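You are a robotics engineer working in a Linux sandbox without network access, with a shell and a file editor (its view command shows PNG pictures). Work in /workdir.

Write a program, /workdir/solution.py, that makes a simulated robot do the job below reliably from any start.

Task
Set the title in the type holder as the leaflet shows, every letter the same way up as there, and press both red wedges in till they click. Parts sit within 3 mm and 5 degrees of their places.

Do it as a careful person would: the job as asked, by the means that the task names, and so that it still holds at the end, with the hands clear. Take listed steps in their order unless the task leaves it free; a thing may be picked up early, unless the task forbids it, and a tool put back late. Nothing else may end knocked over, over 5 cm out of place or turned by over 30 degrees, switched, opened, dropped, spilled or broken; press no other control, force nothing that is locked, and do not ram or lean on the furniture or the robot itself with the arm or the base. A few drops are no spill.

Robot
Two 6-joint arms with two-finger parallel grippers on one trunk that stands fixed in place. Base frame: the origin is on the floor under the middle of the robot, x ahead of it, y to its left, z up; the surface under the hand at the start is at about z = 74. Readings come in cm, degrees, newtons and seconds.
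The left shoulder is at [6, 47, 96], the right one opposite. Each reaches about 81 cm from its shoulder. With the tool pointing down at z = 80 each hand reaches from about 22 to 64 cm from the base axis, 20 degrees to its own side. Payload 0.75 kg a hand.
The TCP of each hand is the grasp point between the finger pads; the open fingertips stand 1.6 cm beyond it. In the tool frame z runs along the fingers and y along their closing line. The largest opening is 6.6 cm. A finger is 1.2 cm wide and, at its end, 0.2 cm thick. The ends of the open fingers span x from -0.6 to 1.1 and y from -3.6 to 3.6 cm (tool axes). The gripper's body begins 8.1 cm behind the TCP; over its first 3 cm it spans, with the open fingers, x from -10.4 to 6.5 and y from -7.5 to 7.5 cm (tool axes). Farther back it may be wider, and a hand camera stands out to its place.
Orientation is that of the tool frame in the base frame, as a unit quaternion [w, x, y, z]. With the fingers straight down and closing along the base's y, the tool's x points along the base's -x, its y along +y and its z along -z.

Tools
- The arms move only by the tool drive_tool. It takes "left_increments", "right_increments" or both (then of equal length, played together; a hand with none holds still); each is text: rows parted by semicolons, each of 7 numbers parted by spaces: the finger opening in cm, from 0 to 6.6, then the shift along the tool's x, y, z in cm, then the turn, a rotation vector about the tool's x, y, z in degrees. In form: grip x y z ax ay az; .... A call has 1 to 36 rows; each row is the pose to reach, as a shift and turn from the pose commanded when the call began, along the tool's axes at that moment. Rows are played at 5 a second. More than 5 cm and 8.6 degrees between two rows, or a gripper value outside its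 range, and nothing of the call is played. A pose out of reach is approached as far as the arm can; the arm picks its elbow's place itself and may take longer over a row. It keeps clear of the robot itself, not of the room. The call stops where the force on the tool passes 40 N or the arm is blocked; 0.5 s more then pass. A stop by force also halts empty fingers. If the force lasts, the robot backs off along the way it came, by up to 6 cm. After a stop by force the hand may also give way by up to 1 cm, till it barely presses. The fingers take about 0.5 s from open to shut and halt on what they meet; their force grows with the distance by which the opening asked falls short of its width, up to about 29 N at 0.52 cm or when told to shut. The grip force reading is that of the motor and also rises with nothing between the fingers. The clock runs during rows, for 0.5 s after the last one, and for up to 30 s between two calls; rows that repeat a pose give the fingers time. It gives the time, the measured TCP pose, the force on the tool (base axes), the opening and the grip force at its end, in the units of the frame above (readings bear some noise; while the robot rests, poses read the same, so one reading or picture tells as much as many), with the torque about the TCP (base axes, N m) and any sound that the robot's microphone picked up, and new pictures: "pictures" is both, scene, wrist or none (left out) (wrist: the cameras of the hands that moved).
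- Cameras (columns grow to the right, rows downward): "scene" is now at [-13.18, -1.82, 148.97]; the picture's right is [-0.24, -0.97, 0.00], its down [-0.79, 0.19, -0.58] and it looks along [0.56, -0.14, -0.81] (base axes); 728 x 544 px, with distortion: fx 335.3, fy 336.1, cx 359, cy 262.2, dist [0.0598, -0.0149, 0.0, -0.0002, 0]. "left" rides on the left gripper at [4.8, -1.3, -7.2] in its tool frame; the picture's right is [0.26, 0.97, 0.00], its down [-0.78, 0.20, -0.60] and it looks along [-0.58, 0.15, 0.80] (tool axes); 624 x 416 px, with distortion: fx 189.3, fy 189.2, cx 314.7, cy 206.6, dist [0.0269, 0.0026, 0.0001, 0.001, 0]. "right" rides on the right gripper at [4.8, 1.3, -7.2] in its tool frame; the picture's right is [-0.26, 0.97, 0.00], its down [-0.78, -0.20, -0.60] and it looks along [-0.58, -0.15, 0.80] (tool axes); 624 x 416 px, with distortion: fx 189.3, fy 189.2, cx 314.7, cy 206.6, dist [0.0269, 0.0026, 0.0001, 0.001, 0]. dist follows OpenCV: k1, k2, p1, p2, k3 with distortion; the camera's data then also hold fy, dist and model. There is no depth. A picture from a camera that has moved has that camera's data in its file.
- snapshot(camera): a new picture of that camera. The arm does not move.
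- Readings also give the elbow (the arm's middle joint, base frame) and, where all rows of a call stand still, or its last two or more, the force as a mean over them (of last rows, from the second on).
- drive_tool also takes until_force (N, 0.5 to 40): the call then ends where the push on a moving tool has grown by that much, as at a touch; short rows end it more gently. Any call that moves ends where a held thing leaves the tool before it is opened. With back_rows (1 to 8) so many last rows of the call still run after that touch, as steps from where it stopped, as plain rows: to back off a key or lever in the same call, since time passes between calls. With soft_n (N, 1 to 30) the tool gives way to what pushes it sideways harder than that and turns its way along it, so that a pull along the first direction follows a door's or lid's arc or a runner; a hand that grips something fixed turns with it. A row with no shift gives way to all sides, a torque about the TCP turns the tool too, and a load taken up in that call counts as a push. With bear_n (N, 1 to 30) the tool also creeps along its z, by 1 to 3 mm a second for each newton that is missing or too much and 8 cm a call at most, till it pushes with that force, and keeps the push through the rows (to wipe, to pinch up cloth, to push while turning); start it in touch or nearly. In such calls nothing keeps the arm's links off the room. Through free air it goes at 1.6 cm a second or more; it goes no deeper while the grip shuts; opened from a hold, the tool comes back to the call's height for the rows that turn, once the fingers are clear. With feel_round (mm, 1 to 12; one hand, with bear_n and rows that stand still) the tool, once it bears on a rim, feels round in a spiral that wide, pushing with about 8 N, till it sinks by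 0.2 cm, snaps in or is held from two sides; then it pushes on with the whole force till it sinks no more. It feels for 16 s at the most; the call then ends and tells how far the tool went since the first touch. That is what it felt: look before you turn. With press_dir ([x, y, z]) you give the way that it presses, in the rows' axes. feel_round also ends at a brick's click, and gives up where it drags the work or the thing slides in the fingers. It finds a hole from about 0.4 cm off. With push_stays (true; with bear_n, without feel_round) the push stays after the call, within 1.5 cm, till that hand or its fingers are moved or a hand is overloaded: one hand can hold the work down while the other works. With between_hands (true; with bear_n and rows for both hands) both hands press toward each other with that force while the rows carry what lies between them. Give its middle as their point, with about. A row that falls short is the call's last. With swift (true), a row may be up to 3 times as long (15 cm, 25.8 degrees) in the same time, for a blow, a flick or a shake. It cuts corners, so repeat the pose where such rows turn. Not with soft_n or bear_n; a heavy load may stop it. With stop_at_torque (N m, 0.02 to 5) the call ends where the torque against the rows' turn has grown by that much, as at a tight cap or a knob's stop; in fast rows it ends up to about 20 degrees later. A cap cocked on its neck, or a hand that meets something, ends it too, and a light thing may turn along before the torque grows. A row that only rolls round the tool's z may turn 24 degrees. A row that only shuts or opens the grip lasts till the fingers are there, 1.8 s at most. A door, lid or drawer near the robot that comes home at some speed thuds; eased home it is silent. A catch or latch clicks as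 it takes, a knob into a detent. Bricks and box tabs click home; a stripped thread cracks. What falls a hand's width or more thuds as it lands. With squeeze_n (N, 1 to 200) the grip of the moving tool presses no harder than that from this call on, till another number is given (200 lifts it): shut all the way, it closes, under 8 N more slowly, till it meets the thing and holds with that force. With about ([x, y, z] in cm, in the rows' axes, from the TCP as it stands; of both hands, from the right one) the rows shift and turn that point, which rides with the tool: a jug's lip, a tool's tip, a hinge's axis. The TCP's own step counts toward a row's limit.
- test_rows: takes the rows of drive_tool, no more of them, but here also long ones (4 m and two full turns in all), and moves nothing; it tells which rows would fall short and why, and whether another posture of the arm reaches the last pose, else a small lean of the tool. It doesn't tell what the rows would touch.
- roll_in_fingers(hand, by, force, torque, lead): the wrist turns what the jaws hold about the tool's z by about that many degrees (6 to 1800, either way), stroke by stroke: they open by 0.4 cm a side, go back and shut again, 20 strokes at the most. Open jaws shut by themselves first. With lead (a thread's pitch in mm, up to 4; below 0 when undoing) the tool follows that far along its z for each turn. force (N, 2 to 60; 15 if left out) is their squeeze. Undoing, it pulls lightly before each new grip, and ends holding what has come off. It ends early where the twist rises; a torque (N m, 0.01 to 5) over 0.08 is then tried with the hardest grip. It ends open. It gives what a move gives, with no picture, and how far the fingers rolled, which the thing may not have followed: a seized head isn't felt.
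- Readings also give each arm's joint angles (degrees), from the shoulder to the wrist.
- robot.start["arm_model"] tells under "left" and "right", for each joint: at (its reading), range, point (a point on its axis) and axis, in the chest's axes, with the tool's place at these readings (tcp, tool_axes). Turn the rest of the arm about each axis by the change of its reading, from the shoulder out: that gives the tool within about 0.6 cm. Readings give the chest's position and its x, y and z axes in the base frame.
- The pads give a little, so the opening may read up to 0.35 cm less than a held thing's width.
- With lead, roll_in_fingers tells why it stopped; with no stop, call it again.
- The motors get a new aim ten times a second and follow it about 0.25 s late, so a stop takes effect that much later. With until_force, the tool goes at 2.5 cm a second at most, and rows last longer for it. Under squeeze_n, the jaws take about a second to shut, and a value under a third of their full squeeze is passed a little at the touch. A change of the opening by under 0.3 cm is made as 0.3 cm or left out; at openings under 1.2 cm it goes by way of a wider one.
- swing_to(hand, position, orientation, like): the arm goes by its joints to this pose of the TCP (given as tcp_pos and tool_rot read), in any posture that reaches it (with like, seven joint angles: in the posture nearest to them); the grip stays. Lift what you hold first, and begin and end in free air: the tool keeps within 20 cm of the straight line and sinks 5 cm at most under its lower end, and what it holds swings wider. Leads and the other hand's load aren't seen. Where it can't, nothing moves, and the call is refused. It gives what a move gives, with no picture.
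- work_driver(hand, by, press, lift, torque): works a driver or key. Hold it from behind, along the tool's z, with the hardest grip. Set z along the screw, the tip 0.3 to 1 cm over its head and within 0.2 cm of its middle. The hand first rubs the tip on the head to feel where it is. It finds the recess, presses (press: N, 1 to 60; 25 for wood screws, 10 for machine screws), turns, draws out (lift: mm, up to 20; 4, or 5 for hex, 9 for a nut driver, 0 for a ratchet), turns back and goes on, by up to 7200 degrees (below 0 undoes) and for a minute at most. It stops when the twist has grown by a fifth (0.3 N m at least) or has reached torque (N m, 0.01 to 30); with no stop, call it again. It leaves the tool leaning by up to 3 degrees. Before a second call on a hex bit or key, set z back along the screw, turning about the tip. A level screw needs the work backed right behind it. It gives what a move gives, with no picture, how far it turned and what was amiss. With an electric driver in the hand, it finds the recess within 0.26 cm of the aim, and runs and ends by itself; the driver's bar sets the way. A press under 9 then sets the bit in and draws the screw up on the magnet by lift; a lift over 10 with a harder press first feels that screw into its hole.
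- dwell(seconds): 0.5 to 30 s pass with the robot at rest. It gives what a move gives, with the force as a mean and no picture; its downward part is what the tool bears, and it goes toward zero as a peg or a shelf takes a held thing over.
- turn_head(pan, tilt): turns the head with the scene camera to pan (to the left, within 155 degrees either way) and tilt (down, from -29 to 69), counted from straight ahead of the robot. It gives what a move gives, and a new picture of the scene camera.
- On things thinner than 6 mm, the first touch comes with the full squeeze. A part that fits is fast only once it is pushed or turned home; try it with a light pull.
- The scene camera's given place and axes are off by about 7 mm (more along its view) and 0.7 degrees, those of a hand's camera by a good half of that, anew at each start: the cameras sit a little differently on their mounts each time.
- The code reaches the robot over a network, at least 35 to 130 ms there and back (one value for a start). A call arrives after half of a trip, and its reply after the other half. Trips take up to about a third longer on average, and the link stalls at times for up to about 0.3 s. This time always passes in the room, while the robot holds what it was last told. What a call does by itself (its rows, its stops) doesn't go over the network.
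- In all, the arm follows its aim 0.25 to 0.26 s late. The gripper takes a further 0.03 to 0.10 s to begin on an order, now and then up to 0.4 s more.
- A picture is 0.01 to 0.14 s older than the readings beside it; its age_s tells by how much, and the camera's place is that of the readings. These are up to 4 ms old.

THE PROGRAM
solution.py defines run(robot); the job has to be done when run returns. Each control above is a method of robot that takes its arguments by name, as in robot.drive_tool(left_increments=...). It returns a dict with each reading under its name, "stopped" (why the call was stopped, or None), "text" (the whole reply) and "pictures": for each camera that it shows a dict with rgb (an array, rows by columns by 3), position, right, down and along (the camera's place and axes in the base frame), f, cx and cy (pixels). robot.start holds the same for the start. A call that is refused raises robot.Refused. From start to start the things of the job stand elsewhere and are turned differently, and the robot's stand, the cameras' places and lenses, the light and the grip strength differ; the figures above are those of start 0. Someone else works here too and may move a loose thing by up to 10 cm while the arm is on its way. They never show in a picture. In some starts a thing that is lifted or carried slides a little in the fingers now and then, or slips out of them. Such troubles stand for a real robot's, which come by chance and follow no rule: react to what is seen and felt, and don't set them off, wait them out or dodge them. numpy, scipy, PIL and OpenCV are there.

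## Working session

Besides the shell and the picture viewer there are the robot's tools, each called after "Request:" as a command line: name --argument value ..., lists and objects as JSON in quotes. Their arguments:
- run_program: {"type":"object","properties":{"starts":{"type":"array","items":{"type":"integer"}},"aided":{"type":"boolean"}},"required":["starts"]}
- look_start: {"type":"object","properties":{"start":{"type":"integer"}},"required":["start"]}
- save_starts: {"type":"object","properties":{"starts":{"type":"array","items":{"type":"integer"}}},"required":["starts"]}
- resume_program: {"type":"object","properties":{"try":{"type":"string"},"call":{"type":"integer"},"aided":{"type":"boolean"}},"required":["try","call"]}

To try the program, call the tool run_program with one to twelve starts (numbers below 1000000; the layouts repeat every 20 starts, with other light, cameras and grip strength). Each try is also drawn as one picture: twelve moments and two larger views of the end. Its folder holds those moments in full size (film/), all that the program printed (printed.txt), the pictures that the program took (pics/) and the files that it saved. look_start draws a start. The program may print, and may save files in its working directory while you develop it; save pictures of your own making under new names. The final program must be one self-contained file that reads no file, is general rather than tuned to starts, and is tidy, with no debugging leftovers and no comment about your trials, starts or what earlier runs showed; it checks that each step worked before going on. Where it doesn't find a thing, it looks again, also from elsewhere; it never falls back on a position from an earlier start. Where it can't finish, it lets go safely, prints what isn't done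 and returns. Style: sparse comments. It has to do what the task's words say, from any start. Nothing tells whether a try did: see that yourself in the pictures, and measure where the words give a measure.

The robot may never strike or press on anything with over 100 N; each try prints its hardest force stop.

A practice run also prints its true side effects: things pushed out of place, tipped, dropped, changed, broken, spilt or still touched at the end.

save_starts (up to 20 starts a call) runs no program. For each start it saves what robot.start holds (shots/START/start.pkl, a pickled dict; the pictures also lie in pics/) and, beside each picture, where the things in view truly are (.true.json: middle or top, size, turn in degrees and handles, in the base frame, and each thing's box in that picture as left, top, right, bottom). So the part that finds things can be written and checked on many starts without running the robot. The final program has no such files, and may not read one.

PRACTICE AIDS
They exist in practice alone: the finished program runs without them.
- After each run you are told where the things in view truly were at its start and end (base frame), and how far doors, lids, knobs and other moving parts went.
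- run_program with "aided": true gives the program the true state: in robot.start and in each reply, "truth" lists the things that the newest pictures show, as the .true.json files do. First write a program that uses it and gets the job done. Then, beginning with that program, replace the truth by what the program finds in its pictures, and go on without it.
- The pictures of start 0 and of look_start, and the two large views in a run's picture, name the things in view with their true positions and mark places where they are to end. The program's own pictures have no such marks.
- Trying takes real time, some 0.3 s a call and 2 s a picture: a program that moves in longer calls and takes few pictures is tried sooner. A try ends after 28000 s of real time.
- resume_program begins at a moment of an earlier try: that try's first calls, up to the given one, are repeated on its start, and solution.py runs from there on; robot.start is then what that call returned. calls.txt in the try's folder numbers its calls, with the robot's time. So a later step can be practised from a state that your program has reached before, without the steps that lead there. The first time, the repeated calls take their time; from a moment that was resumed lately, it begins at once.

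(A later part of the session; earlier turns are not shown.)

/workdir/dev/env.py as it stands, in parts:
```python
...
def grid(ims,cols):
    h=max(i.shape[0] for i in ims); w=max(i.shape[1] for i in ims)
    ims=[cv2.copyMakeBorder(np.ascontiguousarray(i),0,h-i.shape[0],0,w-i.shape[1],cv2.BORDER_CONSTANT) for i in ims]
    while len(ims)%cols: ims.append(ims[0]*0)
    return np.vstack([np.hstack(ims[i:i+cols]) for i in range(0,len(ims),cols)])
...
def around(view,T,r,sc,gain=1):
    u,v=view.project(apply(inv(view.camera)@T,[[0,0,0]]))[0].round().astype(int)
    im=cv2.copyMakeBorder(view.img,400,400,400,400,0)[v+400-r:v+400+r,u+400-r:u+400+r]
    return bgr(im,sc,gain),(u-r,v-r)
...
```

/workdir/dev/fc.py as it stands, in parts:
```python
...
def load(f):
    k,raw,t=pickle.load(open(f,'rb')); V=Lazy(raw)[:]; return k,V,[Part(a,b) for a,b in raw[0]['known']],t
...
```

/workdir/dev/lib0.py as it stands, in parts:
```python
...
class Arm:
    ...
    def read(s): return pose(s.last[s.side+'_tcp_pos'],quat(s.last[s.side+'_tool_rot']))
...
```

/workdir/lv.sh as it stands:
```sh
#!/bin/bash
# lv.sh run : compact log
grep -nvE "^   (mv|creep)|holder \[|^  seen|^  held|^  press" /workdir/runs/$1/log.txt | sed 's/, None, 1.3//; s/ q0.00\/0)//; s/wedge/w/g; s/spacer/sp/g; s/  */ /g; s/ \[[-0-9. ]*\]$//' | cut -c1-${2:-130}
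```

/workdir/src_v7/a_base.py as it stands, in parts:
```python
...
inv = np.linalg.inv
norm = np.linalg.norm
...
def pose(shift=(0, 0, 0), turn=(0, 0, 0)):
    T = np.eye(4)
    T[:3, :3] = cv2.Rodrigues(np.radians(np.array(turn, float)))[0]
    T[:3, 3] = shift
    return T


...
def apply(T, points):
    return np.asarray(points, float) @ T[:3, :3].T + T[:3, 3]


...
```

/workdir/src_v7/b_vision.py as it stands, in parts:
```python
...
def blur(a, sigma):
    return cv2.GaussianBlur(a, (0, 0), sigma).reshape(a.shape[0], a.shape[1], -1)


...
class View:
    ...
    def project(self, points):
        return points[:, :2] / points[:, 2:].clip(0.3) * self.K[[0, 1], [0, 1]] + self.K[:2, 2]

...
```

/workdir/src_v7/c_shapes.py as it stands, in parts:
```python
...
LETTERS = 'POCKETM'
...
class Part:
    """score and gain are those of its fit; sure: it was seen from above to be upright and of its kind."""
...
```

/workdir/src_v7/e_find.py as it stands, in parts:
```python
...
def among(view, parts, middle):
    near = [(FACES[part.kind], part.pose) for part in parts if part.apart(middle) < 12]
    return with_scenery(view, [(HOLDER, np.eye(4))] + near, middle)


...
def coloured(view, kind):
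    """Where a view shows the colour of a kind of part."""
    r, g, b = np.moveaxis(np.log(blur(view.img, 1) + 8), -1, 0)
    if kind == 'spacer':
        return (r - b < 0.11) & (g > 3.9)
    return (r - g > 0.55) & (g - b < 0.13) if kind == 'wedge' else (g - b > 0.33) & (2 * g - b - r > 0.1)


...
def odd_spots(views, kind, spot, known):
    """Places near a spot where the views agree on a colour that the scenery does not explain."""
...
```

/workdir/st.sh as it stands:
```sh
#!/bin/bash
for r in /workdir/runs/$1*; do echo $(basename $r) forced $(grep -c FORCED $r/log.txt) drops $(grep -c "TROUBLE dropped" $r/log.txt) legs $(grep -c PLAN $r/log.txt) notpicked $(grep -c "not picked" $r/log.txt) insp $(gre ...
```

```bash
cd /workdir; ./st.sh 029; grep -n "" runs/029_start250/log.txt | tail -n +95 | grep -v "creep" | cut -c1-210 | head -70
```

```text
029_start231 forced 7 drops 8 legs 34 notpicked 1 insp 8 none 0 rough 1 drags 0 unconf 0 stops 0
029_start242 forced 10 drops 10 legs 39 notpicked 1 insp 12 none 0 rough 1 drags 0 unconf 0 stops 0
029_start245 forced 2 drops 2 legs 19 notpicked 1 insp 1 none 0 rough 0 drags 0 unconf 0 stops 0
029_start247 forced 5 drops 5 legs 27 notpicked 1 insp 5 none 0 rough 1 drags 0 unconf 0 stops 0
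029_start250 forced 2 drops 3 legs 4 notpicked 0 insp 2 none 2 rough 0 drags 0 unconf 0 stops 0
029_start253 forced 3 drops 4 legs 29 notpicked 1 insp 5 none 0 rough 0 drags 0 unconf 0 stops 0
029_start256 forced 9 drops 9 legs 29 notpicked 0 insp 7 none 0 rough 1 drags 0 unconf 0 stops 0
029_start258 forced 6 drops 6 legs 22 notpicked 0 insp 6 none 4 rough 0 drags 0 unconf 0 stops 0
95:FORCED lift
96:TROUBLE dropped at [ -3.03 -24.41   6.57] pick O
97:   mv r t167 [ -3.01 -28.4   11.  ] err [0.09 0.01 0.27] 0.4 F [4.9, 0.3, -1.3] g 6.57
98:  seen [O(-3.2 -24.3 0.85 90 q0.85/2034!), M(2.1 -24.3 0.84 1 q0.79/2103!), C(2.4 -18.3 0.88 84 q0.70/1563!), T(-3.0 -17.9 0.86 -1 q0.70/1490!), M(-8.3 -17.5 0.87 -2 q0.64/1815!), wedge(7.1 -24.7 0.83 -2 q0.
99:PLAN 1.0 O(-3.2 -24.3 0.85 90 q0.85/2034!) <O ('r', -90, 30, None, 1.3)> O(2.2 -3.1 0.92 0 q0.00/0)
100:   mv r t174 [ -2.24 -24.33   8.57] err [-0.11 -0.   -0.14] 0.4 F [-7.2, -2.2, 0.3] g 3.77
101:   mv r t175 [ -2.24 -24.32   6.57] err [0.04 0.05 0.01] 0.3 F [0.7, 1.4, 1.8] g 3.77
102:  seen [O(-3.2 -24.4 0.82 88 q0.91/2634!)]
103:   mv r t177 [ -2.23 -24.47   5.05] err [-0.02 -0.   -0.1 ] 0.3 F [1.1, 1.1, 1.1] g 3.77
106:  gripped 2.46 [ 0.01 -0.05 -0.26]
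107:   mv r t184 [ -2.22 -24.52   7.67] err [-0.08 -0.04 -0.36] 0.4 F [0.7, -0.2, -4.6] g 2.46
108:  held [-0.04 -0.03  0.07 -0.02 -0.05 -0.04] 0.93
109:FORCED carry 1.00
110:   mv r t188 [ 2.25 -4.02  7.61] err [-0.01 -0.16  0.05] 0.6 F [-0.5, -1.4, 0.5] g 2.46
111:TROUBLE dropped at [ 2.3  -3.16  6.39] insert O
112:   mv r t192 [ 2.32 -7.15 11.  ] err [ 0.2  -0.08  0.14] 0.4 F [7.1, 3.4, -0.9] g 6.57
113:  seen [T(-3.1 -18.0 0.85 -1 q0.62/694!), C(2.2 -18.4 0.81 84 q0.63/735!), M(-8.4 -17.7 0.85 -1 q0.55/821!)]
114:   mv r t204 [ 4.07 -4.08  8.74] err [-0.    0.17  0.04] 0.7 F [-3.3, -3.3, 0.5] g 6.57
115:   mv r t208 [ 1.41 -7.71  7.4 ] err [-0.07 -0.01  0.01] 0.3 F [-6.9, -5.3, 0.9] g 6.57
116:   mv r t212 [-2.07 -4.65  7.4 ] err [ 0.01 -0.03 -0.28] 0.4 F [7.0, 6.4, -1.4] g 6.57
117:   mv r t219 [ 3.65 -1.71  8.73] err [0.13 0.12 0.4 ] 0.6 F [2.1, 1.4, 0.6] g 6.57
118:  holder [ 0.1  -0.02  0.1  -0.15 -0.31 -0.01] 0.52 0.8
119:  holder [-0.    0.12  0.09  0.56 -0.11  0.15] 0.47 2.0
120:  holder [-0.01  0.02  0.04  0.19 -0.07 -0.01] 0.48 0.3
121:  holder [-0.05  0.03 -0.   -0.16  0.02  0.49] 0.54 3.1
122:  INSPECT O [ 2.3  -3.16] None 0.023987526
123:   mv r t222 [ 4.02 -3.99 11.  ] err [-0.07 -0.05 -0.05] 0.2 F [-1.9, -0.1, -0.1] g 6.57
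124:  seen []
125:   mv r t224 [  4.02 -13.99  11.  ] err [-0.   -0.07  0.22] 0.3 F [6.5, 3.3, -1.1] g 6.57
126:  seen [T(-3.2 -18.0 0.83 -1 q0.70/861!), C(2.2 -18.4 0.84 83 q0.73/778!), M(1.9 -24.3 0.88 1 q0.61/588!)]
127:   mv r t228 [-5.98 -3.99 11.  ] err [-0.08  0.04 -0.03] 0.4 F [4.4, 2.9, -1.9] g 6.57
128:  seen []
129:   mv r t231 [ 9.03 -4.   11.  ] err [ 0.05 -0.    0.4 ] 0.3 F [-8.5, -5.1, 0.0] g 6.57
130:  seen []
131:   mv r t234 [ -5.99 -13.99  11.  ] err [-0.04 -0.06 -0.14] 0.5 F [4.8, 2.6, -1.4] g 6.57
132:  seen [T(-3.1 -18.1 0.78 -1 q0.79/890!), M(-8.4 -17.7 0.81 -2 q0.74/1175!)]
133:   mv r t238 [ 12.03 -14.    11.  ] err [-0.03 -0.09  0.02] 0.4 F [-7.6, -3.6, 0.2] g 6.57
134:  seen [C(2.2 -18.4 0.86 86 q0.65/704!), M(1.9 -24.4 0.89 3 q0.57/651!), wedge(7.2 -24.6 0.77 -4 q0.52/292!)]
135:   mv r t242 [-14.99 -29.99  17.  ] err [0.15 0.11 0.02] 0.4 F [3.9, 1.1, -1.0] g 6.57
136:   mv l t246 [ 4.02 14.01 11.  ] err [0.09 0.   0.03] 0.6 F [-5.9, 3.5, -0.5] g 6.58
137:  seen [K(-0.7 18.7 0.80 5 q0.74/775!), E(-1.6 24.6 0.80 11 q0.64/803!), O(-6.9 23.7 0.81 15 q0.46/486!)]
138:   mv l t250 [-5.98 14.01 11.  ] err [ 0.    0.05 -0.16] 0.5 F [5.4, -4.1, -1.0] g 6.58
139:  seen [spacer(-6.1 17.8 0.82 102 q0.87/1103!), E(-1.6 24.6 0.79 9 q0.72/1319!), spacer(-12.1 22.8 0.81 9 q0.67/673!), O(-6.9 23.7 0.80 13 q0.69/1049!), E(-11.3 17.0 0.77 10 q0.72/1042!)]
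140:   mv l t253 [ 9.02 14.02 11.  ] err [0.24 0.06 0.37] 0.6 F [-7.8, 4.0, -0.2] g 6.58
141:  seen [K(-0.6 18.8 0.79 3 q0.67/764!), E(-1.5 24.7 0.77 9 q0.59/739!)]
142:   mv l t257 [-14.99  30.01  17.  ] err [-0.17 -0.16 -0.07] 0.5 F [3.5, -2.3, -0.8] g 6.58
143:   mv r t261 [  4.01 -23.99  11.  ] err [-0.22 -0.02 -0.21] 0.7 F [-5.1, -0.4, 0.4] g 6.57
144:  seen [wedge(7.2 -24.7 0.81 -6 q0.89/328!), T(-3.1 -17.9 0.89 -0 q0.74/1165!), M(1.9 -24.3 0.80 0 q0.82/1525!), C(2.3 -18.3 0.93 86 q0.77/1285!)]
145:   mv r t265 [-15.98  -3.99  11.  ] err [ 0.26 -0.17  0.01] 0.7 F [3.7, 3.6, -2.6] g 6.57
146:  seen []
147:   mv r t269 [ -5.99 -23.99  11.  ] err [0.06 0.05 0.11] 0.5 F [4.9, 0.7, -1.4] g 6.57
148:  seen [T(-3.1 -17.9 0.84 -1 q0.83/1621!), M(-8.4 -17.6 0.89 -2 q0.79/1969!), C(2.3 -18.3 0.87 84 q0.76/1654!)]
149:   mv r t273 [ 12.02 -23.99  11.  ] err [-0.09  0.12 -0.07] 0.3 F [-8.9, -1.4, -0.3] g 6.57
150:  seen [wedge(7.2 -24.6 0.79 -3 q0.76/391!), C(2.2 -18.2 0.87 83 q0.66/1040!)]
151:   mv r t277 [-15.99 -13.99  11.  ] err [ 0.15 -0.09 -0.01] 0.6 F [3.5, 2.0, -1.0] g 6.57
152:  seen []
153:   mv r t280 [-14.99 -29.99  17.  ] err [-0.05  0.19  0.06] 0.6 F [2.6, 1.5, 0.0] g 6.57
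154:   mv l t283 [-15.98  14.01  11.  ] err [ 0.09  0.01 -0.11] 0.5 F [-2.3, 3.0, 1.0] g 6.58
155:  seen [spacer(-12.2 22.8 0.82 9 q0.74/1119!), E(-11.3 16.9 0.76 8 q0.79/1495!)]
156:   mv l t286 [ 4.01 24.01 11.  ] err [0.23 0.26 0.02] 0.2 F [0.4, 0.2, 1.1] g 6.58
157:  seen [wedge(3.5 25.5 0.80 5 q0.85/504!), spacer(-6.1 18.0 0.81 103 q0.71/1869!), K(-0.8 18.8 0.80 3 q0.72/1125!)]
158:   mv l t290 [-5.98 24.01 11.  ] err [-0.18 -0.05  0.03] 0.3 F [4.6, -1.4, -1.4] g 6.58
159:  seen [spacer(-6.1 17.9 0.82 102 q0.88/2291!), O(-7.0 23.8 0.72 20 q0.86/1752!), E(-11.3 17.1 0.75 10 q0.73/1253!), K(-0.8 18.6 0.82 3 q0.71/1361!)]
160:   mv l t292 [-14.99  30.01  17.  ] err [-0.08 -0.03 -0.08] 0.3 F [4.0, -1.5, -1.1] g 6.58
161:   mv r t294 [-15.99 -23.99  11.  ] err [-0.07  0.   -0.16] 0.7 F [0.9, 1.0, 0.8] g 6.57
162:  seen [M(-8.3 -17.7 0.85 -2 q0.77/2486!), T(-3.0 -18.0 0.78 -2 q0.68/1798!)]
163:   mv r t296 [-14.99 -29.99  17.  ] err [-0.23  0.08 -0.11] 0.5 F [-0.3, 0.0, -2.2] g 6.57
164:   mv l t301 [12.01 24.02 11.  ] err [-0.01 -0.01  0.21] 0.4 F [-8.7, 2.1, -0.6] g 6.58
165:  seen []
166:   mv l t306 [-14.99  30.01  17.  ] err [ 0.15 -0.06  0.02] 0.6 F [4.3, -1.3, -0.6] g 6.58
```

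```bash
cd /workdir; ./lv.sh 029_start258 190 | grep -v "enter\|in at" | tail -32; ls runs/029_start258/film
```

```text
483: SET M(-2.1 -3.9 0.89 0 q0.70/2029)
484:PLAN 1.6 E(-11.6 -0.7 -0.04 -78 q0.76/1169!) <E ('r', -90, 15)> E(-2.2 -1.5 0.92 0
491: gripped 2.44
510: SET E(-2.2 -1.9 0.90 -0 q0.49/1572)
511:PLAN 1.6 M(1.7 -24.2 0.73 10 q0.80/1614!) <M ('r', -90, 15)> M(-2.2 0.6 0.92 0
518: gripped 2.48
538: SET M(-2.1 0.0 0.94 -0 q0.69/1676)
539:PLAN 0.6 O(-3.9 24.0 0.73 8 q0.89/1569!) <O ('l', 90, 30)> O(-2.2 2.8 0.92 0
547: gripped 2.48
565: SET O(-2.2 2.3 0.88 -0 q0.66/1994)
566:PLAN 1.1 sp(-3.5 18.0 0.80 97 q0.85/1875!) <sp ('l', 90, 24)> sp(-2.2 4.5 0.92 0
573: gripped 2.4
576:FORCED carry 0.82
578:TROUBLE dropped at [-2.47 6.28 6.11] insert sp
589: INSPECT sp [-2.47 6.28] None
606: INSPECT sp [25.46 18.94] None
625: INSPECT sp [13.78 31.02] None
640: INSPECT sp [15.73 28.46] None
664:Traceback (most recent call last):
665: File "solution.py", line 1929, in run
666: job.work()
667: ~~~~~~~~^^
668: File "solution.py", line 1906, in work
669: self.step()
670: ~~~~~~~~~^^
671: File "solution.py", line 1891, in step
672: self.search(lost[0], self.last_at)
673: ~~~~~~~~~~~^^^^^^^^^^^^^^^^^^^^^^^
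674: File "solution.py", line 1566, in search
675: raise Trouble('no %s is left to be found' % kind)
676:<run_path>.Trouble: no sp is left to be found
677:
00_0s.png
01_34s.png
02_86s.png
03_129s.png
04_183s.png
05_256s.png
06_399s.png
07_558s.png
08_689s.png
09_826s.png
10_1038s.png
11_1153s.png
```

```bash
cd /workdir; cat dev/mk.py; cat fc.sh; cat dev/fc.py 2>/dev/null | head -60; sed -n 1,148p src/e_find.py
```

```text
# extract inspection cases
exec(open('dev/env.py').read())
for d in sys.argv[1:]:
  for r in sorted(glob.glob('runs/'+d+'*')):
    run=r[5:]
    if not os.path.exists(r+'/shots.pkl'): continue
    S=Lazy(pickle.load(open(r+'/shots.pkl','rb')))
    for n,(k,i,j) in enumerate(inspections(S)):
        raw=S.raw[i:j]; spot=raw[0]['spot']; known=raw[0]['known']; T={}
        for s in raw:
            for t in s['reply'].get('truth',[]):
                if any(w in t['name'] for w in('letter','spacer','wedge')) and kind_of(t)==k:
                    c=np.array(t['centre'])-[50.5,-4,74]
                    if norm((c-spot)[:2])<5 and all(norm(Part(kk,P).middle-c)>.9 for kk,P in known if kk==k): T=dict(t,c=c)
        pickle.dump((k,raw,T),open(f'cases/{run}_{n:02d}.pkl','wb'))
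    del S
#!/bin/bash
cd /workdir; export OMP_NUM_THREADS=1
python3 dev/fc.py 0 2 > /tmp/fc0 2>&1 & python3 dev/fc.py 1 2 > /tmp/fc1 2>&1; wait; sort /tmp/fc0 /tmp/fc1 > $1; grep -c " OK" $1; grep -v " OK" $1
# find_fallen benchmark: fc.py k n [pattern]
exec(open('dev/env.py').read())
def load(f):
    k,raw,t=pickle.load(open(f,'rb')); V=Lazy(raw)[:]; return k,V,[Part(a,b) for a,b in raw[0]['known']],t
if __name__=='__main__':
  for f in sorted(glob.glob('cases/'+(sys.argv[3] if len(sys.argv)>3 else '')+'*'))[int(sys.argv[1])::int(sys.argv[2])]:
    k,V,known,t=load(f); t0=time.time(); p=find_fallen(V,k,V[0].spot,known); d=find_fallen.dbg
    if not t: print(f[6:-4],k,'EMPTY','FALSE' if p else 'OK',d[-1],flush=True); continue
    e=norm(p.middle-t['c']) if p else 9; tilt=t.get('tilt',0); dt=tilt_of(p.pose)-tilt if p else 99
    if k=='spacer' and p: dt=min(dt,180-tilt_of(p.pose)-tilt,key=abs)
    print(f[6:-4],k,'OK' if e<.7 and abs(dt)<10 else 'BAD','t%d'%tilt,t['c'][:2].round(),'e%.1f %.0f'%(e,dt),d[-1],'%.0fs'%(time.time()-t0),flush=True)
# ---------------------------------------------------------------- finding things

def seek_holder(view, near, reach, turns):
    """Best match of the holder's top view around a guess: (score, pose)."""
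    step, half = 0.25, np.array([11.5, 10.5])
    x, y = np.meshgrid(*(np.arange(-round(h / step), round(h / step) + 1) * step for h in half), indexing='ij')
    template = np.zeros((*x.shape, 2), np.float32)
    template[(x > 4.7) & (np.abs(y) < 0.8)] = -0.9, 0.8
    template[(np.abs(x) < 4.76) & (np.abs(y) < 9)] = -0.6, -0.9
    template[(np.abs(np.abs(x) - ROW_X) < ROW_HALF) & (np.abs(y) < END)] = -0.85, -0.9
    cut = int(5 / step)
    template, best = blur(template, 0.8)[cut:], (-1, near)
    for turn in turns:
        plane = near @ flat(0, 0, 1.6, turn)
        img, seen = view.rectify(plane, half + reach, step)
        score = correlate(tone(img)[cut:], seen[cut:], template)
        i, j = np.unravel_index(score.argmax(), score.shape)
        if score[i, j] > best[0]:
            best = score[i, j], plane @ pose((i * step - reach, j * step - reach, -1.6))
    return best


def first_sight(view):
    """The holder's pose in a view whose camera is known only roughly, as fit() gives it."""
    guess, fits = seek_holder(view, np.eye(4), 3.5, range(-8, 9, 2))[1], []
    steps = np.diag([0, 0, 1.2, 5, 5, 0])[1:5]
    for step in [*steps, *-steps[1:]]:
        T = seek_holder(view, guess @ twist(step), 1.5, [0])[1]
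        fits.append(fit([view], HOLDER, T, spread(2, 2, 3, 15, 15, 8), levels=(2,)))
    return fit([view], HOLDER, max(fits, key=lambda f: f.match).pose, spread(2, 2, 2, 12, 12, 8), rounds=15)


def top_templates(kinds):
    """Top views of the kinds at every turn on a 0.1 cm grid, as masks and zero-mean unit patterns."""
    def paint(polygons, turn):
        canvas = np.zeros((4 * 39, 4 * 39), np.uint8)
        for polygon in polygons:
            points = polygon[:, :2] @ flat(0, 0, 0, turn)[:2, :2].T * 40 + 77.5
            cv2.fillPoly(canvas, [np.round(points[:, ::-1]).astype(np.int32)], 1)
        return cv2.resize(canvas.astype(np.float32), (39, 39), interpolation=cv2.INTER_AREA)

    names, masks, patterns = [], [], []
    for kind in kinds:
        half = np.array(HEAD if kind == 'wedge' else (DEPTH, WIDTH[kind])) / 2
        shape, window = (glyph(kind), half + 0.03) if kind in LETTERS else ([slab(*half, 0)], half + 0.45)
        for turn in range(0, 180 if kind in SYMMETRIC else 360, 10):
            mask = paint([slab(*np.maximum(window, [0, 1]), 0)], turn).ravel()
            pattern = blur(paint(shape, turn), 0.8).ravel()
            pattern -= pattern @ mask / mask.sum()
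            names.append((kind, turn))
            masks.append(mask)
            patterns.append(mask * pattern / np.sqrt(mask @ pattern ** 2))
    return names, np.array(masks), np.array(patterns)


TEMPLATES = {kinds[0]: top_templates(kinds) for kinds in (LETTERS, ['spacer'], ['wedge'])}


def cue_for(family, img, seen):
    """The picture that tells this family of parts best, and a map of where one may be."""
    r, g, b = np.moveaxis(np.log(img + 8), -1, 0)
    feature = {'spacer': b - r + 0.3 * g, 'wedge': 1.5 * r - g - 0.2 * b}.get(family, g)
    feature = np.where(seen > 0, feature, np.median(feature[seen > 0])).astype(np.float32)
    if family in LETTERS:
        strokes = cv2.morphologyEx(feature, cv2.MORPH_TOPHAT, cv2.getStructuringElement(cv2.MORPH_ELLIPSE, (8, 8)))
        return feature + 2 * (g - b), blur(strokes, 6.5)[..., 0] / 0.11
    blob = (blur(feature, 4) - blur(feature, 16))[..., 0]
    return feature, blob / 0.1 if family == 'spacer' else blob / 0.2 * (blur(r - g, 3)[..., 0] > 0.55)


def refine(views, kind, starts, sigmas, axes=None):
    """The part that explains the pictures best, fitted from several poses.

    The sigmas hold along and about the given axes, or else level ones through the part's middle.
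    """
    fits = [fit(views, FACES[kind], T, doubt_in(T, pose(Part(kind, T).middle) if axes is None else axes, *sigmas))
            for T in starts]
    best = max(fits, key=lambda f: f.gain)
    return Part(kind, best.pose, best.match, best.gain)


def among(view, parts, middle):
    near = [(FACES[part.kind], part.pose) for part in parts if part.apart(middle) < 12]
    return with_scenery(view, [(HOLDER, np.eye(4))] + near, middle)


def grounds(view, x, y):
    """The heights at which something may stand at a spot: a galley is browner than the table."""
    img, seen = view.rectify(pose((x, y, 0.4)), (2.2, 2.2), 0.2)
    seen[4:-4, 4:-4] = 0
    brown = ((tone(img)[..., 1] > 0.7) * seen).sum() / (seen.sum() + 1)
    return [0] * int(brown < 0.65) + [GALLEY[2]] * int(brown > 0.25)


def identify(view, kind, top, yaw):
    """Fits a part whose top shows at a point; tries the turns and stances that look alike from above."""
    eye, starts = view.camera[:3, 3], []
    ways = [(STANCES[0], turn, 0) for turn in (range(0, 180, 20) if kind == 'O' else [0])]
    if kind not in LETTERS:
        ways += itertools.product(STANCES[1:4:2], range(0, 360, 90), [0])
    if kind == 'wedge':
        ways += itertools.product(STANCES[1:2], (0, 180), (-0.65, 0.9))
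    for z, (stance, turn, along) in itertools.product(grounds(view, *top[:2]), ways):
        height = z + np.ptp(apply(stance, BOX[kind])[:, 2])
        x, y, _ = eye + (top - eye) * (height - eye[2]) / (top[2] - eye[2])
        starts.append(resting(kind, stance, x, y, z, yaw + turn) @ pose(along * UP))
    return refine([view], kind, starts, (1, 1, 0.25, 1, 1, 40))


def find_parts(view, centre, reach, allowed):
    """Upright parts on the table or the galleys within reach of a point."""
    parts, base = [], np.mean(grounds(view, *centre[:2])) if reach < 8 else 0.4
    for family, (names, masks, patterns) in TEMPLATES.items():
        plane = pose((*centre[:2], base + HEIGHT[family]))
        img, seen = view.rectify(plane, (reach + 2.6, reach + 2.6), 0.1)
        if seen.sum() < 500:
            continue
        feature, cue = cue_for(family, img, seen)
        peaks = (cue > 1) & (cue == ndimage.maximum_filter(cue, 19)) & (ndimage.uniform_filter(seen, 21) > 0.93)
        peaks = np.argwhere(peaks[25:-25, 25:-25]) + 25
        for i, j in sorted(peaks, key=lambda p: -cue[p[0], p[1]])[:14]:
            windows = np.lib.stride_tricks.sliding_window_view(feature[i - 25:i + 26, j - 25:j + 26], (39, 39))
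            windows = windows.reshape(169, -1) - feature[i, j]
            variance = windows ** 2 @ masks.T - (windows @ masks.T) ** 2 / masks.sum(1)
            scores = windows @ patterns.T / np.sqrt(variance + 0.002 * masks.sum(1))
            shift, best = np.unravel_index(scores.argmax(), scores.shape)
            kind, turn = names[best]
            top = plane[:3, 3] + np.r_[np.add((i, j), divmod(shift, 13)) - 6 - len(seen) // 2, 0] * 0.1
            if scores.max() < 0.6 or not allowed(*top[:2]):
                continue
            part = identify(view, kind, top, turn)
            if part.upright and part.gain > 190 and part.score > max(0.5, 1.3 - scores.max()):
                top, yaw = apply(part.pose, HEIGHT[kind] * UP), yaw_of(part.pose)
                yaw = (yaw + 45) % 180 - 45 if kind in SYMMETRIC else yaw
                score = (part.score + scores.max()) / 2
                parts.append(Part(kind, flat(*top - HEIGHT[kind] * UP, yaw), score, part.gain, True))
    parts.sort(key=lambda p: -p.score)
    return [p for n, p in enumerate(parts) if all(p.apart(other.middle) > 1.2 for other in parts[:n])]


def coloured(view, kind):
    """Where a view shows the colour of a kind of part."""
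    r, g, b = np.moveaxis(np.log(blur(view.img, 1) + 8), -1, 0)
    if kind == 'spacer':
        return (r - b < 0.11) & (g > 3.9)
    return (r - g > 0.55) & (g - b < 0.13) if kind == 'wedge' else (g - b > 0.33) & (2 * g - b - r > 0.1)
```

```bash
cd /workdir; sed -n 181,230p src/e_find.py; cat dev/env.py | head -70
```

```text
    peaks = np.flatnonzero((votes > max(0.08, 0.6 * votes.max())) & (votes == ndimage.maximum_filter(votes, 7)))
    odd_spots.dbg = votes.max()  # DBG
    return points[sorted(peaks, key=lambda i: -votes.flat[i])[:3]]


CUBE_TURNS = [pose(turn=turn) for turn in Rotation.create_group('O').as_rotvec(degrees=True)]


def find_fallen(views, kind, spot, known, hints=()):
    """The part near a spot, however it lies, from several views; None if nothing there looks like it."""
    views = [among(view, known, np.r_[spot[:2], 2]) for view in views]
    middles, centred = [*odd_spots(views, kind, spot, known), *hints], pose(-HEIGHT[kind] / 2 * UP)
    find_fallen.dbg = [middles, odd_spots.dbg]  # DBG
    if not middles:
        return None
    doubt = doubt_in(centred, np.eye(4), 2, 2, 2, 60, 60, 60)

    def best(starts, faces, levels, rounds):
        fits = [fit(views, faces, T @ centred, doubt, levels, rounds) for T in starts]
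        fits.sort(key=lambda f: 2 * abs(f.gain) * np.mean(depth_in(apply(f.pose, CORE[kind]), known) > 0) - f.gain)
        find_fallen.dbg.append(np.array([(f.match, f.gain / 1000) for f in fits[:2]]).ravel())  # DBG
        return [f.pose @ inv(centred) for f in fits], fits[0]

    def polish(poses, middles):
        poses += [middle @ flat(0, 0, 0, yaw) for middle in middles for yaw in range(0, 360, 30)]
        poses += [middle @ pose(turn=(0, tilt, 0)) @ flat(0, 0, 0, yaw)
                  for middle in middles for tilt in (-30, 30) for yaw in range(0, 360, 90)]
        poses = best(best(poses, FACES[kind], (2,), 6)[0][:10], FACES[kind], (2,), 10)[0]
        poses = best([poses[0] @ turn for turn in CUBE_TURNS] + poses[1:4], FACES[kind], (2,), 6)[0]
        return best(poses[:4], FACES[kind], (2, 1), 8)

    turns = [flat(0, 0, 0, yaw) @ pose(turn=tilt) @ stance for stance in STANCES[:4:2] + STANCES[3:4]
             for tilt in ((0, 0, 0), (35, 0, 0), (0, 35, 0)) for yaw in range(0, 360 if any(tilt) else 180, 30)]
    middles = [pose(middle - drop * UP) for middle in middles for drop in (0, 0.8)]
    blocks = best([middle @ turn for middle in middles for turn in turns], BLOCK[kind], (3,), 4)[0]
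    block = best(blocks[:12], BLOCK[kind], (2,), 10)[0][0]
    poses, found = polish([block @ turn for turn in CUBE_TURNS], middles)
    if found.match < 0.55 and found.gain > 600:
        beside = [middle @ pose((x, y, 0)) for middle in middles[:2] for x in (-0.5, 0.5) for y in (-0.5, 0.5)]
        poses, found = polish(poses, beside)
    T = poses[0]
    if kind == 'spacer' and T[2, 2] < 0:
        T = T @ STANCES[5]
    enough = 400 if found.match > 0.4 else 1500
    return Part(kind, T @ centred, found.match, found.gain) if found.gain > enough else None


import sys,glob
sys.path.insert(0,'/workdir/dev')
for _f in sorted(glob.glob('/workdir/src/[a-y]_*.py')): exec(compile(open(_f).read(),_f,'exec'))
def say(*a): print(*a)
def grid(ims,cols):
    h=max(i.shape[0] for i in ims); w=max(i.shape[1] for i in ims)
    ims=[cv2.copyMakeBorder(np.ascontiguousarray(i),0,h-i.shape[0],0,w-i.shape[1],cv2.BORDER_CONSTANT) for i in ims]
    while len(ims)%cols: ims.append(ims[0]*0)
    return np.vstack([np.hstack(ims[i:i+cols]) for i in range(0,len(ims),cols)])
def bgr(a,sc=1,gain=1): return cv2.resize((a*gain).clip(0,255).astype(np.uint8)[...,::-1],None,fx=sc,fy=sc,interpolation=cv2.INTER_CUBIC)
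class Lazy:
    def __init__(s,raw): s.raw=raw; s.tags=[r['tag'] for r in raw]; s.c={}
    def __len__(s): return len(s.raw)
    def __getitem__(self,i):
        if isinstance(i,slice): return [self[j] for j in range(len(self))[i][:8]]
        if i in self.c: return self.c[i]
        s=self.raw[i]; v=View(s['reply']['pictures'][s['side']],s.get('gains',1)); v.__dict__.update(s); v.whole=v.free.copy()
        if s['side']!='scene':
            v.gap=s['reply'][s['side']+'_finger_gap']
            v=v.without([apply(v.tool,p) for p in both_fingers([FINGER[0],np.vstack([FINGER[0][4:],FINGER[1],FINGER_ROOT])],v.gap)])
        self.c[i]=v
        if len(self.c)>12: del self.c[next(iter(self.c))]
        return v
def shots(run): return Lazy(pickle.load(open(glob.glob(f'/workdir/runs/{run}*')[0]+'/shots.pkl','rb')))
def inspections(S):
    T=S.tags; i=0
    while i<len(T):
        if T[i][:7]=='circle ':
            j=i
            while j<len(T) and T[j]==T[i] and np.all(S.raw[j]['spot']==S.raw[i]['spot']): j+=1
            yield T[i][7:],i,j; i=j
        else: i+=1
def overlay(view,faces,T,img,sc,col=(0,255,0),off=(0,0)):
    X=inv(view.camera)@T; eye=inv(X)[:3,3]
    for P,n,key in faces:
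        if (eye-P[0])@n<=0: continue
        C=in_front(apply(X,P))
        if len(C)>2: cv2.polylines(img,[np.round(((view.project(C)-off+.5)*sc-.5)*16).astype(np.int32)],True,col,1,cv2.LINE_AA,4)
    return img
def around(view,T,r,sc,gain=1):
    u,v=view.project(apply(inv(view.camera)@T,[[0,0,0]]))[0].round().astype(int)
    im=cv2.copyMakeBorder(view.img,400,400,400,400,0)[v+400-r:v+400+r,u+400-r:u+400+r]
    return bgr(im,sc,gain),(u-r,v-r)
def label(im,t): return cv2.putText(np.ascontiguousarray(im),str(t),(3,14),0,.45,(0,255,255))

def kind_of(t): return 'wedge' if 'wedge' in t['name'] else 'spacer' if 'spacer' in t['name'] else {v:k for k,v in WIDTH.items()}[t['size'][0]]
def truth(v): return [t for t in v.reply.get('truth',[]) if any(w in t['name'] for w in('letter','spacer','wedge'))]
def things(v): return [(kind_of(t),flat(t['centre'][0]-50.5,t['centre'][1]+4,t['centre'][2]-74-t['size'][2]/2,t['yaw']+90)) for t in truth(v)]
RUNS=['008','009','010_start3','012_start1','012_start4','012_start5','012_start6','012_start7']
```

```bash
cd /workdir; export OMP_NUM_THREADS=1; python3 dev/mk.py 029_start250 029_start258; ls cases | grep 029; cat > dev/v1.py <<'EOF'
exec(open('dev/fc.py').read().split("if __name__")[0])
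ims=[]
for f in sys.argv[1:]:
    k,V,known,t=load('cases/'+f+'.pkl'); print(f,k,t.get('c'),t.get('tilt'),t.get('yaw'),V[0].spot)
    W=[among(v,known,np.r_[V[0].spot[:2],2]) for v in V]
    print(odd_spots(W,k,V[0].spot,known),odd_spots.dbg)
    for v in W:
        T=pose(t['c'] if t else V[0].spot*[1,1,0]+[0,0,2])
        im,off=around(v,T,50,2.4,1.3); ims.append(im)
    for v in W:
        u=copy.copy(v); u.img=np.dstack([coloured(v,k)*255.]*3)*v.free[...,None]; im,off=around(u,T,50,2.4); ims.append(im)
cv2.imwrite('v/a.png',grid(ims,4))
EOF
python3 dev/v1.py 029_start250_00 029_start258_02
```

```text
029_start250_00.pkl
029_start250_01.pkl
029_start258_00.pkl
029_start258_01.pkl
029_start258_02.pkl
029_start258_03.pkl
029_start258_04.pkl
029_start250_00 O [ 2.2 -3.1  2.1] 0 -90.0 [ 2.3  -3.16  6.39]
[] 0.023987526
029_start258_02 spacer [-2.5  4.9  2.1] 90 -177.0 [-2.47  6.28  6.11]
[[-4.72  2.53  1.35]
 [-3.72  5.53  3.1 ]
 [ 0.28  2.28  4.35]] 0.24411397
```

View /workdir/v/a.png

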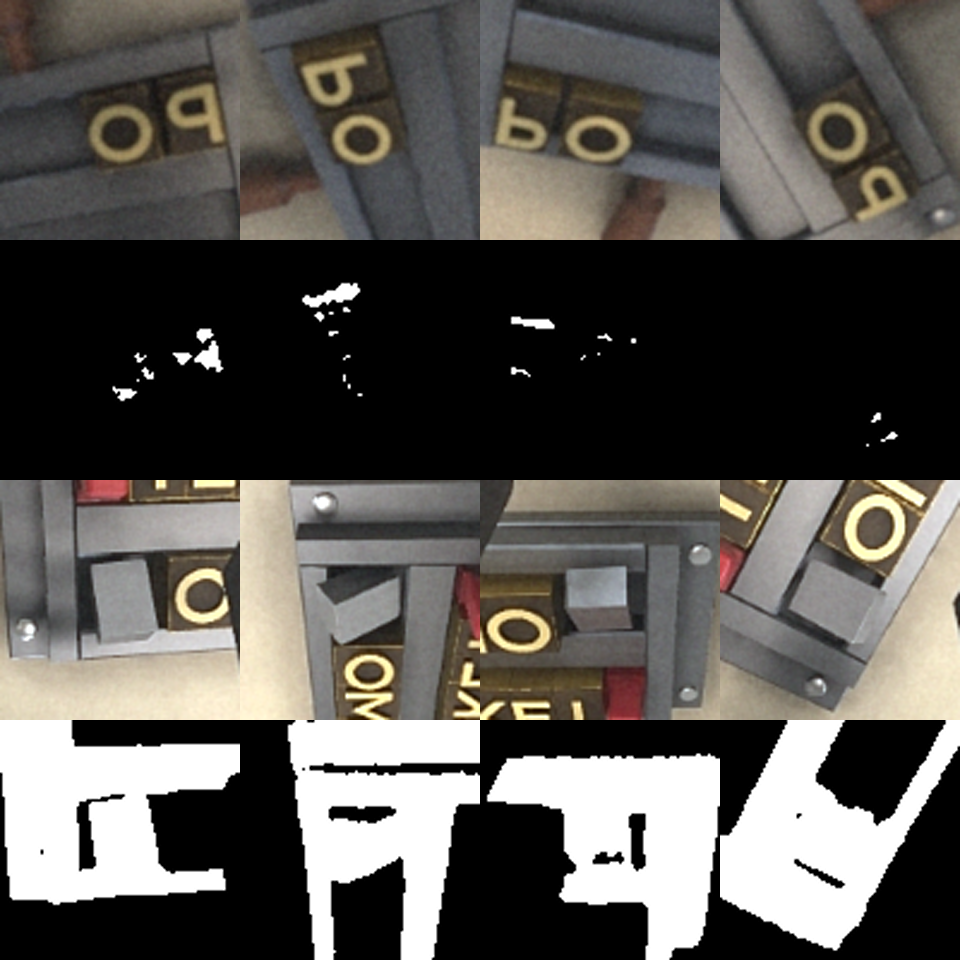

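```bash
cd /workdir; export OMP_NUM_THREADS=1; grep -n "def with_scenery" -A28 src/b_vision.py; cat > dev/v2.py <<'EOF'
exec(open('dev/fc.py').read().split("if __name__")[0])
k,V,known,t=load('cases/029_start250_00.pkl')
print(V[0].gains)
for v in V:
    w=among(v,known,np.r_[V[0].spot[:2],2])
    out=[]
    for p in ([2.2,-3.1,3.2],[2.2,-3.85,3.2],[3.2,-2.3,3.2],[2.2,0,.92],[0,-3,2],[-7,-3,0]):
        u,vv=v.project(apply(inv(v.camera),[p]))[0].round().astype(int)
        for im in (v.img,w.backdrop):
            r,g,b=np.log(blur(im,1)[vv,u]+8); out.append('%.1f %.2f %.2f'%(g,g-b,2*g-b-r))
    print(' | '.join(out))
EOF
python3 dev/v2.py; grep -n "coloured\|\.gains" src/*.py | cut -c1-140
```

```text
167:def with_scenery(view, things, middle):
168-    """The view round a point, with known things, as (faces, pose), drawn in as a backdrop. The first is grey."""
169-    patch = Patch(view, middle + 5.5 * np.array(list(itertools.product((-1, 1), (-1, 1), (-0.4, 0.5)))), 1)
170-    view = copy.copy(view)
171-    view.backdrop, view.behind, view.free = view.img * 0, view.behind * 0, view.free * 0
172-    if patch.empty:
173-        return view
174-    shades, behind = patch.draw(things[0][0], inv(view.camera) @ things[0][1])
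175-    shades, greys = shades.astype(int), int(shades.max()) + 1
176-    for faces, T in things[1:]:
177-        own, nearness = patch.draw(faces, inv(view.camera) @ T)
178-        shades, behind = np.where(nearness > behind, own + shades.max(), shades), np.maximum(nearness, behind)
179-    cover = patch.cover(shades)
180-    foreign = (cover[..., 1:greys].sum(2) > 0.5) & (tone(patch.raw)[..., 1] > 0.6)
181-    weight = usable = patch.mask.ravel() * ~foreign.ravel()
182-    a, seen = cover.reshape(len(weight), -1), patch.raw.reshape(-1, 3)
183-    for _ in range(5):
184-        weighted = a.T * weight
185-        colours = np.linalg.solve(weighted @ a + 0.01 * np.eye(a.shape[1]), weighted @ seen + 0.01 * seen.mean(0))
186-        weight = usable / (1 + np.square(seen - a @ colours).sum(1) / 300)
187-    view.backdrop[patch.window], view.behind[patch.window] = cover @ colours, patch.shrink(behind)
188-    view.free[patch.window] = patch.mask[..., 0]
189-    return view
190-
191-
192-# info: inverse covariance of the pose; match: correlation of the edges; gain: how much of the pictures is explained
193-Fit = collections.namedtuple('Fit', 'pose info match gain')
194-
195-
[0.95 1.03 1.03]
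3.6 0.03 -0.08 | 4.1 -0.01 -0.01 | 4.5 0.31 0.20 | 4.1 -0.01 -0.01 | 3.8 0.15 0.07 | 4.1 -0.01 -0.01 | 4.1 -0.01 0.01 | 4.1 -0.01 -0.01 | 4.1 0.02 0.01 | 4.3 -0.00 -0.01 | 4.7 0.13 0.06 | 4.7 0.14 0.06
3.8 0.15 0.08 | 4.2 -0.02 -0.01 | 4.5 0.31 0.19 | 4.2 -0.02 -0.01 | 4.2 -0.07 -0.04 | 4.2 -0.06 -0.03 | 4.3 0.06 0.02 | 4.2 -0.02 -0.01 | 4.3 -0.03 -0.00 | 4.3 -0.03 -0.02 | 4.0 0.02 -0.02 | 2.1 0.00 0.00
3.7 0.06 -0.01 | 4.0 -0.06 -0.03 | 4.6 0.29 0.20 | 4.0 -0.06 -0.03 | 4.3 0.03 0.00 | 4.5 0.01 0.00 | 4.3 -0.08 -0.02 | 4.2 -0.04 -0.02 | 4.4 -0.02 0.00 | 4.4 -0.03 -0.01 | 4.9 0.15 0.07 | 2.1 0.00 0.00
3.7 0.08 0.00 | 4.5 0.00 -0.01 | 4.4 0.29 0.19 | 4.5 0.01 -0.01 | 3.9 0.09 0.02 | 4.5 0.00 -0.01 | 4.4 0.02 -0.00 | 4.5 0.00 -0.01 | 4.6 0.03 -0.02 | 4.6 0.00 -0.01 | 3.8 0.02 -0.01 | 4.8 0.13 0.06
src/d_arm.py:68:        self.grip, self.load, self.clicks, self.gains = min(self.gap, 6.6), None, 0, np.ones(3)
src/d_arm.py:246:        view = View(self.reply['pictures'][self.side], self.gains)
src/d_arm.py:250:        view.tag = getattr(self, 'tag', ''); SHOTS.append(dict(side=self.side, reply=self.reply, q=self.q, camera=view.came
src/e_find.py:141:def coloured(view, kind):
src/e_find.py:153:    marked.img = np.float32(coloured(view, kind) * marked.free)
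src/e_find.py:178:                     for a in (coloured(view, kind) * changed * view.free, view.free))
src/g_job.py:270:                arm.gains = grey.mean() / grey
```

```bash
cd /workdir; export OMP_NUM_THREADS=1; python3 dev/mk.py 027 028 029 2>&1 | tail -3; ls cases | wc -l; du -sh cases; df -h . | tail -1; cat > dev/v3.py <<'EOF'
exec(open('dev/fc.py').read().split("if __name__")[0])
R={}
for f in sorted(glob.glob('cases/*')):
    k,V,known,t=load(f); run=f[6:-7]
    for v in V:
        r,g,b=np.moveaxis(np.log(blur(v.img,1)+8),-1,0)
        m=(v.free>0)&(g>np.median(g))
        d=R.setdefault(run,dict(tab=[],tab2=[],gl=[],gl2=[],red=[]))
        d['tab'].append(np.median((g-b)[m])); d['tab2'].append(np.median((2*g-b-r)[m]))
        for p in known+([Part(k,pose(t['c']-[0,0,1.15]))] if t else []):
            if norm(p.middle[:2]-V[0].spot[:2])>8: continue
            u,w=v.project(apply(inv(v.camera),[p.middle+[0,0,.5]]))[0].round().astype(int)
            if 10<u<610 and 10<w<400:
                s=np.s_[w-9:w+10,u-9:u+10]
                if p.kind in LETTERS: d['gl'].append(np.percentile((g-b)[s],80)); d['gl2'].append(np.percentile((2*g-b-r)[s],80))
                if p.kind=='wedge': d['red'].append(np.percentile((r-g)[s],70))
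for run,d in sorted(R.items(),key=lambda x:np.median(x[1]['tab'])):
    print(run,'tab %.2f (%.2f..%.2f) %.2f'%(np.median(d['tab']),min(d['tab']),max(d['tab']),np.median(d['tab2'])),*['%s %.2f'%(k,np.median(d[k])) for k in ('gl','gl2','red') if d[k]])
EOF
python3 dev/v3.py
```

```text
568
1.7G	cases
/dev/vda        252G   21G   61G  26% /
020_start53 tab 0.13 (0.12..0.13) 0.07 gl 0.66 gl2 0.45
028_start233 tab 0.13 (0.13..0.14) 0.06 gl 0.63 gl2 0.41 red 0.87
027_start212 tab 0.13 (0.13..0.14) 0.06 gl 0.37 gl2 0.24
028_start228 tab 0.13 (0.12..0.14) 0.06 gl 0.37 gl2 0.23 red 0.82
028_start239 tab 0.14 (0.12..0.15) 0.07 gl 0.40 gl2 0.26 red 0.83
027_start209 tab 0.14 (0.12..0.14) 0.07 gl 0.37 gl2 0.23 red 0.79
029_start258 tab 0.14 (0.13..0.14) 0.07 gl 0.35 gl2 0.23 red 0.82
018_start19 tab 0.14 (0.13..0.14) 0.08 gl 0.68 gl2 0.47
022_start87 tab 0.14 (0.12..0.15) 0.06 gl 0.35 gl2 0.22 red 0.86
029_start250 tab 0.14 (0.13..0.14) 0.06 gl 0.31 gl2 0.21
029_start247 tab 0.14 (0.13..0.15) 0.07 gl 0.34 gl2 0.22 red 0.82
024_start90 tab 0.14 (0.12..0.16) 0.06 gl 0.35 gl2 0.22 red 0.81
021_start79 tab 0.14 (0.13..0.15) 0.08 gl 0.37 gl2 0.25 red 0.85
027_start215 tab 0.14 (0.13..0.15) 0.06 gl 0.35 gl2 0.22 red 0.83
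024_start92 tab 0.14 (0.13..0.15) 0.07 gl 0.36 gl2 0.23 red 0.84
022_start83 tab 0.14 (0.13..0.15) 0.07 gl 0.37 gl2 0.25 red 0.83
027_start203 tab 0.14 (0.13..0.15) 0.07 gl 0.36 gl2 0.23 red 0.78
028_start224 tab 0.14 (0.13..0.16) 0.07 gl 0.34 gl2 0.21 red 0.84
029_start242 tab 0.15 (0.13..0.16) 0.07 gl 0.35 gl2 0.22 red 0.84
027_start217 tab 0.15 (0.14..0.16) 0.07 gl 0.40 gl2 0.23 red 0.84
021_start62 tab 0.15 (0.13..0.16) 0.07 gl 0.53 gl2 0.33 red 0.80
028_start231_ tab 0.15 (0.01..0.16) 0.08 gl 0.04 gl2 0.01
029_start231 tab 0.15 (0.13..0.16) 0.08 gl 0.39 gl2 0.25 red 0.87
029_start245 tab 0.15 (0.15..0.15) 0.07 gl 0.37 gl2 0.24
018_start2 tab 0.15 (0.14..0.16) 0.06 gl 0.39 gl2 0.22 red 0.74
024_start89 tab 0.15 (0.12..0.17) 0.07 gl 0.37 gl2 0.23 red 0.83
028_start226 tab 0.15 (0.13..0.17) 0.08 gl 0.37 gl2 0.24 red 0.84
028_start231 tab 0.15 (0.01..0.16) 0.09 gl 0.26 gl2 0.21 red 0.81
018_start1 tab 0.15 (0.14..0.16) 0.07 gl 0.65 gl2 0.44 red 0.81
027_start218 tab 0.15 (0.14..0.16) 0.08 gl 0.35 gl2 0.23 red 0.83
024_start95 tab 0.15 (0.14..0.16) 0.07 gl 0.38 gl2 0.24 red 0.83
028_start221 tab 0.15 (0.14..0.16) 0.08 gl 0.66 gl2 0.45 red 0.88
028_start222 tab 0.15 (0.13..0.16) 0.08 gl 0.36 gl2 0.24 red 0.84
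022_start85 tab 0.15 (0.13..0.17) 0.06 gl 0.38 gl2 0.23 red 0.85
024_start94 tab 0.16 (0.14..0.16) 0.08 gl 0.36 gl2 0.23 red 0.89
022_start81 tab 0.16 (0.14..0.17) 0.07 gl 0.35 gl2 0.22 red 0.88
029_start256 tab 0.16 (0.04..0.17) 0.07 gl 0.37 gl2 0.24
029_start253 tab 0.16 (0.13..0.18) 0.07 gl 0.63 gl2 0.42 red 0.85
027_start206 tab 0.16 (0.15..0.17) 0.08 gl 0.42 gl2 0.27 red 0.88
021_start68 tab 0.16 (0.16..0.17) 0.08 gl 0.36 gl2 0.24
```

```bash
cd /workdir; export OMP_NUM_THREADS=1; ls cases | grep 028_start231 | wc -l; ls cases | grep 028_start231 | sort -V | tail -n +26 | sed 's/^/cases\//' | xargs rm; ls cases | grep 027_start206 | sort -V | tail -n +16 | sed 's/^/cases\//' | xargs -r rm; ls cases | wc -l; (time ./fc.sh /tmp/fc_base.txt) > /tmp/fc_base.log 2>&1; cat /tmp/fc_base.log | cut -c1-110
```

```text
160
417
Still running in the background as job /tmp/bash_jobs.1000/15878ef4770d (pid 11511).
```

```bash
cd /workdir; cat /tmp/bash_jobs.1000/15878ef4770d/rc 2>/dev/null; wc -l /tmp/fc0 /tmp/fc1; pgrep -af fc.py; cat /tmp/fc_base.log | cut -c1-110
```

```text
  111 /tmp/fc0
  115 /tmp/fc1
  226 total
```

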